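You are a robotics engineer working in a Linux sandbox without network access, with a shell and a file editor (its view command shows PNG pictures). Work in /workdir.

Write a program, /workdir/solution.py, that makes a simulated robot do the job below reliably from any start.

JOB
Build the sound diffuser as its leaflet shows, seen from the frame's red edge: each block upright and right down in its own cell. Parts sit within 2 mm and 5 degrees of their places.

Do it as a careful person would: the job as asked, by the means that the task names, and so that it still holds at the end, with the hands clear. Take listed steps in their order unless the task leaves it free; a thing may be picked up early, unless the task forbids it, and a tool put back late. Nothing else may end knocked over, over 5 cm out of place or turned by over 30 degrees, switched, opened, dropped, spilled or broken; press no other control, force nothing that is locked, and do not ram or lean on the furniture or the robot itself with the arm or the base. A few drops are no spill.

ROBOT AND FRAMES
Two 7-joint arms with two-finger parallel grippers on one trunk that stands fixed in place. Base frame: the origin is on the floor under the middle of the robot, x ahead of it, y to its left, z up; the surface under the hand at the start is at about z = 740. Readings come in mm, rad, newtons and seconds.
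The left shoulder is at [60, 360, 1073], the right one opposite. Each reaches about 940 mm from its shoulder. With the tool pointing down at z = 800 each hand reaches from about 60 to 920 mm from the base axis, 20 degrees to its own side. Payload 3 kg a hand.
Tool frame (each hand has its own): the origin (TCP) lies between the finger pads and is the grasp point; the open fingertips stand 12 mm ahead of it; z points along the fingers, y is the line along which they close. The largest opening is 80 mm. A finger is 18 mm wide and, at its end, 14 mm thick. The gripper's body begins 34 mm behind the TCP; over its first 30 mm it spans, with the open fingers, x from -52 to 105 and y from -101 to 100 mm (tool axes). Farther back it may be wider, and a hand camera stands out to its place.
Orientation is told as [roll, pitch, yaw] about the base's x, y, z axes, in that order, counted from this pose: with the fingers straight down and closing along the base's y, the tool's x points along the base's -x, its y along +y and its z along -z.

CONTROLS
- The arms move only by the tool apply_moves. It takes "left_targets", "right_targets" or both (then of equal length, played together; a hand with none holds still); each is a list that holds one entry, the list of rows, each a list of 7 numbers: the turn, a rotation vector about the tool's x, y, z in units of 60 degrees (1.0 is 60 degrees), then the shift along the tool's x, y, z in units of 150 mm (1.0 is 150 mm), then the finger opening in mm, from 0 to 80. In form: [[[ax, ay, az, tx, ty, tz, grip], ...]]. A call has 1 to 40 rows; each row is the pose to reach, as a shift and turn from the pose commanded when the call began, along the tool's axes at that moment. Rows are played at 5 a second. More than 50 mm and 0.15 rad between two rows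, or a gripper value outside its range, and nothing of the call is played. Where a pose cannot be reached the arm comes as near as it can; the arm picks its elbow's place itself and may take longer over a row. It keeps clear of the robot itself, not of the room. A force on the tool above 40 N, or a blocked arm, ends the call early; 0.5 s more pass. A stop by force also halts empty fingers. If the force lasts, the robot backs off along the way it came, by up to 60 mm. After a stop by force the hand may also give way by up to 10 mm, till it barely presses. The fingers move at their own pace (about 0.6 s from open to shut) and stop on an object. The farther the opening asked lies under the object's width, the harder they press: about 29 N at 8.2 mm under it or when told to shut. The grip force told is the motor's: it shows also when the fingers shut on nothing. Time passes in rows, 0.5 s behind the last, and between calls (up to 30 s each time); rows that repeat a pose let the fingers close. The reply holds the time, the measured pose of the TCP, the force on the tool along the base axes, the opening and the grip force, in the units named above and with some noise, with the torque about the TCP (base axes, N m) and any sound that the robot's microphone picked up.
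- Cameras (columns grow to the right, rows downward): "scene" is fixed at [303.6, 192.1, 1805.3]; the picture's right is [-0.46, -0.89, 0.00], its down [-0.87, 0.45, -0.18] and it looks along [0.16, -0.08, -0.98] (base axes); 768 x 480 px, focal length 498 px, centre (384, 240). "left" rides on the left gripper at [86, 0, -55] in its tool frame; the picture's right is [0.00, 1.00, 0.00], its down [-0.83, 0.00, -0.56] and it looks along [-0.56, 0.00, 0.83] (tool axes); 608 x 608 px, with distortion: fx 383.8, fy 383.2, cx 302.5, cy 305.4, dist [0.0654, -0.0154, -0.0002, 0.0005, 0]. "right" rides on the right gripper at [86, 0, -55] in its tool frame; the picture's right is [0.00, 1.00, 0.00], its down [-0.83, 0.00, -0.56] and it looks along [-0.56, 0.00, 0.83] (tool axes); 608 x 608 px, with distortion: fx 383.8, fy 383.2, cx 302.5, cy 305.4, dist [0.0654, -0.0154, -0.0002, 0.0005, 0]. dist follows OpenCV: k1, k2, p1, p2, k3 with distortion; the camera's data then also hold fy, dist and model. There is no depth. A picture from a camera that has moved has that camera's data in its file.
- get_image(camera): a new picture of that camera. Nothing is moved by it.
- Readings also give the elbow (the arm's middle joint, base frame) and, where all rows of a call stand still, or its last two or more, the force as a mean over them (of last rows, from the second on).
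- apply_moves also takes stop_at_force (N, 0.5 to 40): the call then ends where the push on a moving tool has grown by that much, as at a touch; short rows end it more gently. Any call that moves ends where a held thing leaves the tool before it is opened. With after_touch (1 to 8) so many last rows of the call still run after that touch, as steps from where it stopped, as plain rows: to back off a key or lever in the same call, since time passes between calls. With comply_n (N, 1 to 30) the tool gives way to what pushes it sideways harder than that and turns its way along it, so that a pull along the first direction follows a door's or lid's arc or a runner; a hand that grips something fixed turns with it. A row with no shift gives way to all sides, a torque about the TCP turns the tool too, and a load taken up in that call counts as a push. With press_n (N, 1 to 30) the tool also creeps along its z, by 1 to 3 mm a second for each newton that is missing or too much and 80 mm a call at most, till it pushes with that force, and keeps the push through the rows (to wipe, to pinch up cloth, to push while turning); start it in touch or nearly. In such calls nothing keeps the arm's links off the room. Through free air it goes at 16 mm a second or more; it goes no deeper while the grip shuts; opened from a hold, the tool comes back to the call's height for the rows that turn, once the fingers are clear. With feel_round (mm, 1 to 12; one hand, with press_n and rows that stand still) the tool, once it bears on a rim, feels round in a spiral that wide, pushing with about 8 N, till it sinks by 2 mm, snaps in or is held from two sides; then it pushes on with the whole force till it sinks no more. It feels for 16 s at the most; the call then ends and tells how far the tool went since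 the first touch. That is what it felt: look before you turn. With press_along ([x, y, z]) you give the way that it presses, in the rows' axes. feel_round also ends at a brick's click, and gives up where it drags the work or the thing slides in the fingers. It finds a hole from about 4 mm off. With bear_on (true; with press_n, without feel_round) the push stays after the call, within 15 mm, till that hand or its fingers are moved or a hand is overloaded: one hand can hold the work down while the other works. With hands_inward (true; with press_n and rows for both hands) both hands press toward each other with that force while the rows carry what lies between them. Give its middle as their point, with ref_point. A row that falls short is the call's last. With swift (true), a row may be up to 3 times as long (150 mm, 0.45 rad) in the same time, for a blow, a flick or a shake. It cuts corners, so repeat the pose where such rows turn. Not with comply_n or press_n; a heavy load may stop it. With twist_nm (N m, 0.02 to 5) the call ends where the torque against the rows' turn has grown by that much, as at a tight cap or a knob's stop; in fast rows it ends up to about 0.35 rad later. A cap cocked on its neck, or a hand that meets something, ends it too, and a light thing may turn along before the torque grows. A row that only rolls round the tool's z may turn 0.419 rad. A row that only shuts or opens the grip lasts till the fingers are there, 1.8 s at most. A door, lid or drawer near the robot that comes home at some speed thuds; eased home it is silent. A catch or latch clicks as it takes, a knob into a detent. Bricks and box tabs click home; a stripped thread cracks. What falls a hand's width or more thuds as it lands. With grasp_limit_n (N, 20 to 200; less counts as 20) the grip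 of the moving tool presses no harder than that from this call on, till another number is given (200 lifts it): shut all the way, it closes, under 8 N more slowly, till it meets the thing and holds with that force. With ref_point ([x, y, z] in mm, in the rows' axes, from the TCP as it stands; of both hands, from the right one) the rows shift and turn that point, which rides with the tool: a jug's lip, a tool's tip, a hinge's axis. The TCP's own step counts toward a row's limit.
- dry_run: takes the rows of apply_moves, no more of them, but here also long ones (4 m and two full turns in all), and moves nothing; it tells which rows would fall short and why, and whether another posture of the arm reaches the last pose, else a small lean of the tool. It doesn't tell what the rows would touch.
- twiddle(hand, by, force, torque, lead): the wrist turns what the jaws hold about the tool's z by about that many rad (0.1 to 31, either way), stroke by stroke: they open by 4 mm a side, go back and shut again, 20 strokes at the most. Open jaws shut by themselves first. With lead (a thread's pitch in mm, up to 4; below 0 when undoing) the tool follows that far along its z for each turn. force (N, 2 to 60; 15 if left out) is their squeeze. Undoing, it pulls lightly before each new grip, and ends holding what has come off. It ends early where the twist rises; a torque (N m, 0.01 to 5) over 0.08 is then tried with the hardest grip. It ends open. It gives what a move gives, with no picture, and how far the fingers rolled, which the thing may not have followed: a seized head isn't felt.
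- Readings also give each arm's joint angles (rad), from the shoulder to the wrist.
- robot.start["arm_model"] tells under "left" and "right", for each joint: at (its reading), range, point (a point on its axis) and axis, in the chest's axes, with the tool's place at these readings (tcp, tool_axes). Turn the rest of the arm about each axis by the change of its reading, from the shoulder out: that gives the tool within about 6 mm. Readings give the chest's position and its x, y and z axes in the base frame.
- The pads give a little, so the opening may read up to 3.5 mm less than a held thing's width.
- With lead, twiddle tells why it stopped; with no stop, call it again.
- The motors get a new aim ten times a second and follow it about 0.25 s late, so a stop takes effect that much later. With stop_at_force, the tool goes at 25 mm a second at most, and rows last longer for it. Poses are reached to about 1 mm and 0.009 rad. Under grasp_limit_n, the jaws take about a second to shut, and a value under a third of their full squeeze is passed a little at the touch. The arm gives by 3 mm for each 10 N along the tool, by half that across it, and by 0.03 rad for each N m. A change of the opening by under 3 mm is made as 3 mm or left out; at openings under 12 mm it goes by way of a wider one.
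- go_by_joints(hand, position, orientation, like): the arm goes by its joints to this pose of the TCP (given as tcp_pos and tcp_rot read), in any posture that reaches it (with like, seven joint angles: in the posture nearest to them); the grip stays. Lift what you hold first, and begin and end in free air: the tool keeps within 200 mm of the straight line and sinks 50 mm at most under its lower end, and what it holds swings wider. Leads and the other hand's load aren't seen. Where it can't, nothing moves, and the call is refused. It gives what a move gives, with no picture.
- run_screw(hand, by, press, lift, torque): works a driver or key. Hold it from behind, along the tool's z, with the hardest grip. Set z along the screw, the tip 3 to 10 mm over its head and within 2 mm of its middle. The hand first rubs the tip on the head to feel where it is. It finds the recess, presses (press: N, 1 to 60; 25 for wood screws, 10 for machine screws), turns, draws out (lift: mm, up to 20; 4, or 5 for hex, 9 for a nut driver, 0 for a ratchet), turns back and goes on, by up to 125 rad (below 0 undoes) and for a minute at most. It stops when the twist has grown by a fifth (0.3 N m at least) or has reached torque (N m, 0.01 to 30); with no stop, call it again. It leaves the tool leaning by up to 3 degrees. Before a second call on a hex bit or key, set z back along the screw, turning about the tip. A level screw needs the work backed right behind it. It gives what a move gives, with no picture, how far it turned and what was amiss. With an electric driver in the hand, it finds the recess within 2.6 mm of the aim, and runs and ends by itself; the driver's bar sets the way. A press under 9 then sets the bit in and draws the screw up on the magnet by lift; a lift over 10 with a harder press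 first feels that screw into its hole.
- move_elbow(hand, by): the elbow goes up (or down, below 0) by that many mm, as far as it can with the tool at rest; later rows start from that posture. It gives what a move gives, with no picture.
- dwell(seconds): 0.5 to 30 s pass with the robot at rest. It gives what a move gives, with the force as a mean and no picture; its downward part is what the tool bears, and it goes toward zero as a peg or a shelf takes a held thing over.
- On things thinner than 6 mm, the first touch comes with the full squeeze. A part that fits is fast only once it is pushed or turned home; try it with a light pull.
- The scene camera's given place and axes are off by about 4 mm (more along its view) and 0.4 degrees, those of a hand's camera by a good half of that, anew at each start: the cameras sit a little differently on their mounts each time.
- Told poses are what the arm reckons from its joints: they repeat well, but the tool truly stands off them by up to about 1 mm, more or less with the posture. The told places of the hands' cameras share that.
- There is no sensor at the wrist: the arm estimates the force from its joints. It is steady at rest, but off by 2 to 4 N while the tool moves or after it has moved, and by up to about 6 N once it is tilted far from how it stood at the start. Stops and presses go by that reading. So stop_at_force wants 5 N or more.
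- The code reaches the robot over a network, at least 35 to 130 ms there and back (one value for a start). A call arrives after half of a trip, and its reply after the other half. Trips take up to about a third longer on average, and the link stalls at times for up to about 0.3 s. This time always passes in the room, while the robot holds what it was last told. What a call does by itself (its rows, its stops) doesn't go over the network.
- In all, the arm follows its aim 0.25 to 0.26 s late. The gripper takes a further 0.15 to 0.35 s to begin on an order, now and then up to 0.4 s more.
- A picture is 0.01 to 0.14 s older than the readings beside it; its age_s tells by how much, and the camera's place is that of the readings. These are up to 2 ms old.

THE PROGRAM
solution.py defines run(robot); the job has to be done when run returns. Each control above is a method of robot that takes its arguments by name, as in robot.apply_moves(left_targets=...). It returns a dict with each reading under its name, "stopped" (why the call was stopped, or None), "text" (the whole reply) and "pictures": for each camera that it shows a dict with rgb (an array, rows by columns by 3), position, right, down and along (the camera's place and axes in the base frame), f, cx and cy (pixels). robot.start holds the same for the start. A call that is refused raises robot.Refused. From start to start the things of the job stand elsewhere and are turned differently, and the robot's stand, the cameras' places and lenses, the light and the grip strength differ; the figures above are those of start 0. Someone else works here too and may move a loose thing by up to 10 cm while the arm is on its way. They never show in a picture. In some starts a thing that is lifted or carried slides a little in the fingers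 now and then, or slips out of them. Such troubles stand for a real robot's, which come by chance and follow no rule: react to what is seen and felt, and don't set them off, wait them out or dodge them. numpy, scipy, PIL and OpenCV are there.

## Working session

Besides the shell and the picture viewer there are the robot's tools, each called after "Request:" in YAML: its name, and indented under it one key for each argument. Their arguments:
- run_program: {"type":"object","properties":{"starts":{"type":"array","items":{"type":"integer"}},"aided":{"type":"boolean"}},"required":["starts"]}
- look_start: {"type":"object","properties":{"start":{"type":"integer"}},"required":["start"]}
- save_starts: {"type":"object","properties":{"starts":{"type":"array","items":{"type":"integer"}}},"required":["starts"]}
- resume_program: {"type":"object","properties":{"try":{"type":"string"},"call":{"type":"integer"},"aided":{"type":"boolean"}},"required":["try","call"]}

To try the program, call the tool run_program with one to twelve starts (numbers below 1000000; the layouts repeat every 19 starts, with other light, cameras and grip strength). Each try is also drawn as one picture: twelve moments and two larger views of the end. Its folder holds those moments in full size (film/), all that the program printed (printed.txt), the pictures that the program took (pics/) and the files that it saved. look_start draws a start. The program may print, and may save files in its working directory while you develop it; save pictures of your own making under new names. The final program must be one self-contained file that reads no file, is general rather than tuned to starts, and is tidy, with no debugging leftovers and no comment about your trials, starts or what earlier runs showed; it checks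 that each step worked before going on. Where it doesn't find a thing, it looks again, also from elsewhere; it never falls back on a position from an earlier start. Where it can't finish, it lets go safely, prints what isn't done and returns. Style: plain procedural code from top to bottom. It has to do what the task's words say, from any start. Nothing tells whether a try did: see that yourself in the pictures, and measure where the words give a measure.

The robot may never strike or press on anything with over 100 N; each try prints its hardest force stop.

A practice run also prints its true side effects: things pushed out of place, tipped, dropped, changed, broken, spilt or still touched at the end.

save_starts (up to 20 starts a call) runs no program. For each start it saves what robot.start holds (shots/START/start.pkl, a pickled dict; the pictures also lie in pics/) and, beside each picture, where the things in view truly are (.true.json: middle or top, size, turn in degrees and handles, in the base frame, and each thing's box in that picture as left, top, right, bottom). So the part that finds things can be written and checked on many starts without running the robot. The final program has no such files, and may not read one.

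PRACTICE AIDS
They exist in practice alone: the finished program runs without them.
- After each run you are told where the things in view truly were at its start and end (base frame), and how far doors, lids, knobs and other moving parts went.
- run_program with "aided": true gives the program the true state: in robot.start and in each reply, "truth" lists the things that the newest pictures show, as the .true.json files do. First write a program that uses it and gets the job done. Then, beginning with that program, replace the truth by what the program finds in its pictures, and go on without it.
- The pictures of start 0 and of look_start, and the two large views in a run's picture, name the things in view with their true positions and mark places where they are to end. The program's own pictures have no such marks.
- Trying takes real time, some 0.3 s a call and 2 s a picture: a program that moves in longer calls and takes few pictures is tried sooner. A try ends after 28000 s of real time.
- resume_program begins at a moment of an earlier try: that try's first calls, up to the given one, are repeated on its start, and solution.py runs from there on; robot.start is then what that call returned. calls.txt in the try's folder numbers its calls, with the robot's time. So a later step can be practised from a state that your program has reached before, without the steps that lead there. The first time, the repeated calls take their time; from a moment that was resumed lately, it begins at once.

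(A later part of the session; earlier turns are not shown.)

Request:
run_program:
  starts: [1,4,6,7,8,9]
  aided: true

```text
start 1: the program ran to its end; ended at 1033 s after 646 calls; force stops 0; side effects: none; picture: runs/027_start1/film.png
truly, at the start (base frame, mm): white diffuser block middle [480.0, -100.0, 768.0], turned -59.0 degrees; white diffuser block middle [486.0, -295.0, 768.0], turned -87.0 degrees; white diffuser block middle [458.0, 135.0, 768.0], turned -146.0 degrees; white diffuser block middle [486.0, -378.0, 768.0], turned -90.0 degrees; orange diffuser block middle [486.0, 18.0, 782.0], turned -87.0 degrees; orange diffuser block middle [496.0, -464.0, 782.0], turned -74.0 degrees; orange diffuser block middle [581.0, 136.0, 782.0], turned 178.0 degrees; orange diffuser block middle [561.0, -378.0, 782.0], turned -87.0 degrees; orange diffuser block middle [561.0, 18.0, 782.0], turned -94.0 degrees; blue diffuser block middle [561.0, -452.0, 796.0], turned -90.0 degrees; blue diffuser block middle [636.0, 92.0, 796.0], turned -87.0 degrees; blue diffuser block middle [636.0, -378.0, 796.0], turned -94.0 degrees; blue diffuser block middle [636.0, 18.0, 796.0], turned -90.0 degrees; blue diffuser block middle [636.0, -452.0, 796.0], turned -87.0 degrees; brown diffuser block middle [711.0, 92.0, 810.0], turned -94.0 degrees; brown diffuser block middle [711.0, -378.0, 810.0], turned -90.0 degrees
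truly, at the end (base frame, mm): white diffuser block middle [666.0, -158.0, 777.0], turned 1.0 degrees; white diffuser block middle [625.0, -200.0, 777.0], turned 0.0 degrees; white diffuser block middle [708.0, -116.0, 777.0], turned -180.0 degrees; white diffuser block middle [709.0, -285.0, 777.0], turned 180.0 degrees; orange diffuser block middle [709.0, -201.0, 791.0], turned -90.0 degrees; orange diffuser block middle [667.0, -286.0, 791.0], turned -180.0 degrees; orange diffuser block middle [667.0, -74.0, 791.0], turned -90.0 degrees; orange diffuser block middle [625.0, -242.0, 791.0], turned -90.0 degrees; orange diffuser block middle [625.0, -116.0, 791.0], turned -90.0 degrees; blue diffuser block middle [709.0, -243.0, 805.0], turned -90.0 degrees; blue diffuser block middle [709.0, -74.0, 805.0], turned -91.0 degrees; blue diffuser block middle [666.0, -201.0, 805.0], turned -90.0 degrees; blue diffuser block middle [625.0, -158.0, 805.0], turned -90.0 degrees; blue diffuser block middle [625.0, -285.0, 805.0], turned -90.0 degrees; brown diffuser block middle [624.0, -74.0, 819.0], turned -90.0 degrees; brown diffuser block middle [709.0, -159.0, 819.0], turned -90.0 degrees
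The diffuser is built.

start 4: the program ran to its end; ended at 1640 s after 933 calls; force stops 0; side effects: none; picture: runs/027_start4/film.png
truly, at the start (base frame, mm): white diffuser block middle [367.0, -87.0, 768.0], turned -8.0 degrees; white diffuser block middle [359.0, -266.0, 768.0], turned -119.0 degrees; white diffuser block middle [362.0, 136.0, 768.0], turned -166.0 degrees; white diffuser block middle [386.0, -378.0, 768.0], turned -90.0 degrees; orange diffuser block middle [386.0, 18.0, 782.0], turned -87.0 degrees; orange diffuser block middle [386.0, -452.0, 782.0], turned -93.0 degrees; orange diffuser block middle [461.0, 92.0, 782.0], turned -90.0 degrees; orange diffuser block middle [461.0, -378.0, 782.0], turned -87.0 degrees; orange diffuser block middle [462.0, 1.0, 782.0], turned -121.0 degrees; blue diffuser block middle [461.0, -452.0, 796.0], turned -90.0 degrees; blue diffuser block middle [536.0, 92.0, 796.0], turned -87.0 degrees; blue diffuser block middle [536.0, -378.0, 796.0], turned -94.0 degrees; blue diffuser block middle [536.0, 18.0, 796.0], turned -90.0 degrees; blue diffuser block middle [536.0, -452.0, 796.0], turned -87.0 degrees; brown diffuser block middle [611.0, 92.0, 810.0], turned -94.0 degrees; brown diffuser block middle [611.0, -378.0, 810.0], turned -90.0 degrees
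truly, at the end (base frame, mm): white diffuser block middle [566.0, -159.0, 777.0], turned 0.0 degrees; white diffuser block middle [524.0, -201.0, 777.0], turned -90.0 degrees; white diffuser block middle [609.0, -116.0, 777.0], turned -90.0 degrees; white diffuser block middle [609.0, -285.0, 777.0], turned -179.0 degrees; orange diffuser block middle [524.0, -116.0, 791.0], turned -90.0 degrees; orange diffuser block middle [525.0, -243.0, 791.0], turned -90.0 degrees; orange diffuser block middle [566.0, -74.0, 791.0], turned 0.0 degrees; orange diffuser block middle [566.0, -285.0, 791.0], turned 180.0 degrees; orange diffuser block middle [608.0, -201.0, 791.0], turned -90.0 degrees; blue diffuser block middle [609.0, -243.0, 805.0], turned 0.0 degrees; blue diffuser block middle [608.0, -74.0, 805.0], turned -90.0 degrees; blue diffuser block middle [524.0, -286.0, 805.0], turned 0.0 degrees; blue diffuser block middle [525.0, -159.0, 805.0], turned -90.0 degrees; blue diffuser block middle [567.0, -201.0, 805.0], turned 0.0 degrees; brown diffuser block middle [524.0, -74.0, 819.0], turned -90.0 degrees; brown diffuser block middle [566.0, -244.0, 819.0], turned -90.0 degrees
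The diffuser is built.

start 6: the program ran to its end; ended at 5008 s after 3932 calls; force stops 0; side effects: none; picture: runs/027_start6/film.png
truly, at the start (base frame, mm): white diffuser block middle [330.0, -120.0, 768.0], turned -7.0 degrees; white diffuser block middle [317.0, -237.0, 768.0], turned -6.0 degrees; white diffuser block middle [336.0, 92.0, 768.0], turned -93.0 degrees; white diffuser block middle [368.0, -370.0, 768.0], turned 1.0 degrees; orange diffuser block middle [336.0, 18.0, 782.0], turned -87.0 degrees; orange diffuser block middle [336.0, -452.0, 782.0], turned -94.0 degrees; orange diffuser block middle [411.0, 92.0, 782.0], turned -90.0 degrees; orange diffuser block middle [427.0, -373.0, 782.0], turned -165.0 degrees; orange diffuser block middle [411.0, 18.0, 782.0], turned -94.0 degrees; blue diffuser block middle [411.0, -452.0, 796.0], turned -90.0 degrees; blue diffuser block middle [485.0, 118.0, 796.0], turned -70.0 degrees; blue diffuser block middle [486.0, -378.0, 796.0], turned -94.0 degrees; blue diffuser block middle [486.0, 18.0, 796.0], turned -90.0 degrees; blue diffuser block middle [486.0, -452.0, 796.0], turned -87.0 degrees; brown diffuser block middle [561.0, 92.0, 810.0], turned -94.0 degrees; brown diffuser block middle [561.0, -378.0, 810.0], turned -90.0 degrees
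truly, at the end (base frame, mm): white diffuser block middle [519.0, -149.0, 777.0], turned 0.0 degrees; white diffuser block middle [561.0, -107.0, 777.0], turned -90.0 degrees; white diffuser block middle [560.0, -275.0, 777.0], turned -91.0 degrees; orange diffuser block middle [500.0, -373.0, 782.0], turned 90.0 degrees; orange diffuser block middle [381.0, -282.0, 782.0], turned -90.0 degrees; orange diffuser block middle [410.0, -372.0, 782.0], turned -90.0 degrees; orange diffuser block middle [411.0, 18.0, 782.0], turned 90.0 degrees; orange diffuser block middle [531.0, 18.0, 782.0], turned -90.0 degrees; blue diffuser block middle [351.0, -133.0, 796.0], turned -90.0 degrees; blue diffuser block middle [382.0, -73.0, 796.0], turned -91.0 degrees; blue diffuser block middle [473.0, 107.0, 796.0], turned -91.0 degrees; brown diffuser block middle [323.0, 77.0, 810.0], turned -90.0 degrees; brown diffuser block middle [324.0, -43.0, 769.0], turned 0.0 degrees; brown diffuser block middle [321.0, -373.0, 769.0], turned 179.0 degrees; brown diffuser block middle [562.0, -452.0, 810.0], turned -94.0 degrees; folded teal t-shirt middle [465.0, -679.0, 769.0], turned -89.0 degrees
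Not finished: too many moves failed. Cells still to fill, as (row from the red edge, column from the right): [(0, 0), (0, 1), (0, 3), (0, 4), (0, 5), (1, 0), (1, 1), (1, 2), (1, 4), (1, 5), (2, 1), (2, 2), (2, 3), (2, 5)]

start 7: the program ran to its end; ended at 1014 s after 605 calls; force stops 0; side effects: none; picture: runs/027_start7/film.png
truly, at the start (base frame, mm): white diffuser block middle [386.0, -15.0, 768.0], turned -90.0 degrees; white diffuser block middle [386.0, -245.0, 768.0], turned -87.0 degrees; white diffuser block middle [365.0, 154.0, 768.0], turned -116.0 degrees; white diffuser block middle [386.0, -328.0, 768.0], turned -90.0 degrees; orange diffuser block middle [386.0, 68.0, 782.0], turned -87.0 degrees; orange diffuser block middle [355.0, -412.0, 782.0], turned -127.0 degrees; orange diffuser block middle [461.0, 142.0, 782.0], turned -90.0 degrees; orange diffuser block middle [450.0, -305.0, 782.0], turned -45.0 degrees; orange diffuser block middle [461.0, 68.0, 782.0], turned -94.0 degrees; blue diffuser block middle [461.0, -402.0, 796.0], turned -90.0 degrees; blue diffuser block middle [536.0, 142.0, 796.0], turned -87.0 degrees; blue diffuser block middle [536.0, -328.0, 796.0], turned -94.0 degrees; blue diffuser block middle [533.0, 51.0, 796.0], turned 83.0 degrees; blue diffuser block middle [536.0, -402.0, 796.0], turned -87.0 degrees; brown diffuser block middle [611.0, 142.0, 810.0], turned -94.0 degrees; brown diffuser block middle [611.0, -328.0, 810.0], turned -90.0 degrees
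truly, at the end (base frame, mm): white diffuser block middle [566.0, -109.0, 777.0], turned 180.0 degrees; white diffuser block middle [524.0, -151.0, 777.0], turned -90.0 degrees; white diffuser block middle [609.0, -67.0, 777.0], turned 0.0 degrees; white diffuser block middle [608.0, -235.0, 777.0], turned 0.0 degrees; orange diffuser block middle [608.0, -151.0, 791.0], turned -90.0 degrees; orange diffuser block middle [566.0, -236.0, 791.0], turned 90.0 degrees; orange diffuser block middle [566.0, -24.0, 791.0], turned 0.0 degrees; orange diffuser block middle [524.0, -193.0, 791.0], turned 0.0 degrees; orange diffuser block middle [523.0, -66.0, 791.0], turned -90.0 degrees; blue diffuser block middle [608.0, -24.0, 805.0], turned 91.0 degrees; blue diffuser block middle [700.0, -107.0, 759.0], turned 176.0 degrees; blue diffuser block middle [609.0, -193.0, 805.0], turned -90.0 degrees; blue diffuser block middle [524.0, -109.0, 805.0], turned 90.0 degrees; blue diffuser block middle [524.0, -235.0, 805.0], turned -90.0 degrees; brown diffuser block middle [611.0, 142.0, 810.0], turned -94.0 degrees; brown diffuser block middle [611.0, -328.0, 810.0], turned -90.0 degrees
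Not finished: no blue block was found that a hand can take and set in. Cells still to fill, as (row from the red edge, column from the right): [(0, 5), (1, 1), (1, 2), (1, 4), (2, 3)]

start 8: the program ran to its end; ended at 1323 s after 783 calls; force stops 0; side effects: none; picture: runs/027_start8/film.png
truly, at the start (base frame, mm): white diffuser block middle [445.0, -61.0, 768.0], turned -160.0 degrees; white diffuser block middle [428.0, -206.0, 768.0], turned -120.0 degrees; white diffuser block middle [409.0, 176.0, 768.0], turned 16.0 degrees; white diffuser block middle [442.0, -322.0, 768.0], turned 16.0 degrees; orange diffuser block middle [436.0, 68.0, 782.0], turned -87.0 degrees; orange diffuser block middle [436.0, -402.0, 782.0], turned -94.0 degrees; orange diffuser block middle [515.0, 165.0, 782.0], turned 99.0 degrees; orange diffuser block middle [511.0, -328.0, 782.0], turned -87.0 degrees; orange diffuser block middle [511.0, 68.0, 782.0], turned -94.0 degrees; blue diffuser block middle [511.0, -402.0, 796.0], turned -90.0 degrees; blue diffuser block middle [586.0, 142.0, 796.0], turned -87.0 degrees; blue diffuser block middle [586.0, -328.0, 796.0], turned -94.0 degrees; blue diffuser block middle [586.0, 68.0, 796.0], turned -90.0 degrees; blue diffuser block middle [586.0, -402.0, 796.0], turned -87.0 degrees; brown diffuser block middle [661.0, 142.0, 810.0], turned -94.0 degrees; brown diffuser block middle [655.0, -316.0, 810.0], turned -64.0 degrees
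truly, at the end (base frame, mm): white diffuser block middle [616.0, -109.0, 777.0], turned 90.0 degrees; white diffuser block middle [574.0, -151.0, 777.0], turned -89.0 degrees; white diffuser block middle [659.0, -67.0, 777.0], turned -90.0 degrees; white diffuser block middle [658.0, -236.0, 777.0], turned 0.0 degrees; orange diffuser block middle [659.0, -151.0, 791.0], turned -89.0 degrees; orange diffuser block middle [616.0, -235.0, 791.0], turned -180.0 degrees; orange diffuser block middle [616.0, -25.0, 791.0], turned 0.0 degrees; orange diffuser block middle [575.0, -193.0, 791.0], turned 180.0 degrees; orange diffuser block middle [574.0, -67.0, 791.0], turned -90.0 degrees; blue diffuser block middle [616.0, -151.0, 805.0], turned 180.0 degrees; blue diffuser block middle [658.0, -25.0, 805.0], turned -91.0 degrees; blue diffuser block middle [658.0, -194.0, 805.0], turned -90.0 degrees; blue diffuser block middle [574.0, -109.0, 805.0], turned -90.0 degrees; blue diffuser block middle [574.0, -236.0, 805.0], turned -90.0 degrees; brown diffuser block middle [658.0, -109.0, 819.0], turned -90.0 degrees; brown diffuser block middle [617.0, -193.0, 819.0], turned 0.0 degrees
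The diffuser is built.

start 9: the program ran to its end; ended at 1006 s after 641 calls; force stops 0; side effects: diffuser block was dropped, not set down; diffuser block was dropped, not set down; diffuser block was dropped, not set down; diffuser block was dropped, not set down; picture: runs/027_start9/film.png
truly, at the start (base frame, mm): white diffuser block middle [489.0, -72.0, 768.0], turned -80.0 degrees; white diffuser block middle [461.0, -262.0, 768.0], turned -58.0 degrees; white diffuser block middle [422.0, 161.0, 763.0], turned 180.0 degrees; white diffuser block middle [486.0, -328.0, 768.0], turned -90.0 degrees; orange diffuser block middle [486.0, 68.0, 782.0], turned -87.0 degrees; orange diffuser block middle [440.0, -415.0, 782.0], turned -26.0 degrees; orange diffuser block middle [561.0, 142.0, 782.0], turned -90.0 degrees; orange diffuser block middle [561.0, -328.0, 782.0], turned -87.0 degrees; orange diffuser block middle [561.0, 68.0, 782.0], turned -94.0 degrees; blue diffuser block middle [561.0, -402.0, 796.0], turned -90.0 degrees; blue diffuser block middle [636.0, 142.0, 796.0], turned -87.0 degrees; blue diffuser block middle [636.0, -328.0, 796.0], turned -94.0 degrees; blue diffuser block middle [636.0, 68.0, 796.0], turned -90.0 degrees; blue diffuser block middle [636.0, -402.0, 796.0], turned -87.0 degrees; brown diffuser block middle [711.0, 142.0, 810.0], turned -94.0 degrees; brown diffuser block middle [711.0, -328.0, 810.0], turned -90.0 degrees
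truly, at the end (base frame, mm): white diffuser block middle [709.0, -67.0, 777.0], turned 1.0 degrees; white diffuser block middle [625.0, -151.0, 777.0], turned 0.0 degrees; white diffuser block middle [666.0, -109.0, 777.0], turned 180.0 degrees; white diffuser block middle [709.0, -236.0, 777.0], turned 180.0 degrees; orange diffuser block middle [709.0, -151.0, 791.0], turned -90.0 degrees; orange diffuser block middle [666.0, -236.0, 791.0], turned -90.0 degrees; orange diffuser block middle [624.0, -193.0, 791.0], turned -91.0 degrees; orange diffuser block middle [666.0, -24.0, 791.0], turned -90.0 degrees; orange diffuser block middle [624.0, -66.0, 791.0], turned -90.0 degrees; blue diffuser block middle [666.0, -151.0, 805.0], turned -180.0 degrees; blue diffuser block middle [708.0, -25.0, 805.0], turned -180.0 degrees; blue diffuser block middle [709.0, -194.0, 805.0], turned -90.0 degrees; blue diffuser block middle [624.0, -108.0, 805.0], turned -90.0 degrees; blue diffuser block middle [624.0, -235.0, 805.0], turned -90.0 degrees; brown diffuser block middle [624.0, -24.0, 819.0], turned -90.0 degrees; brown diffuser block middle [709.0, -109.0, 819.0], turned -91.0 degrees
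The diffuser is built.
```

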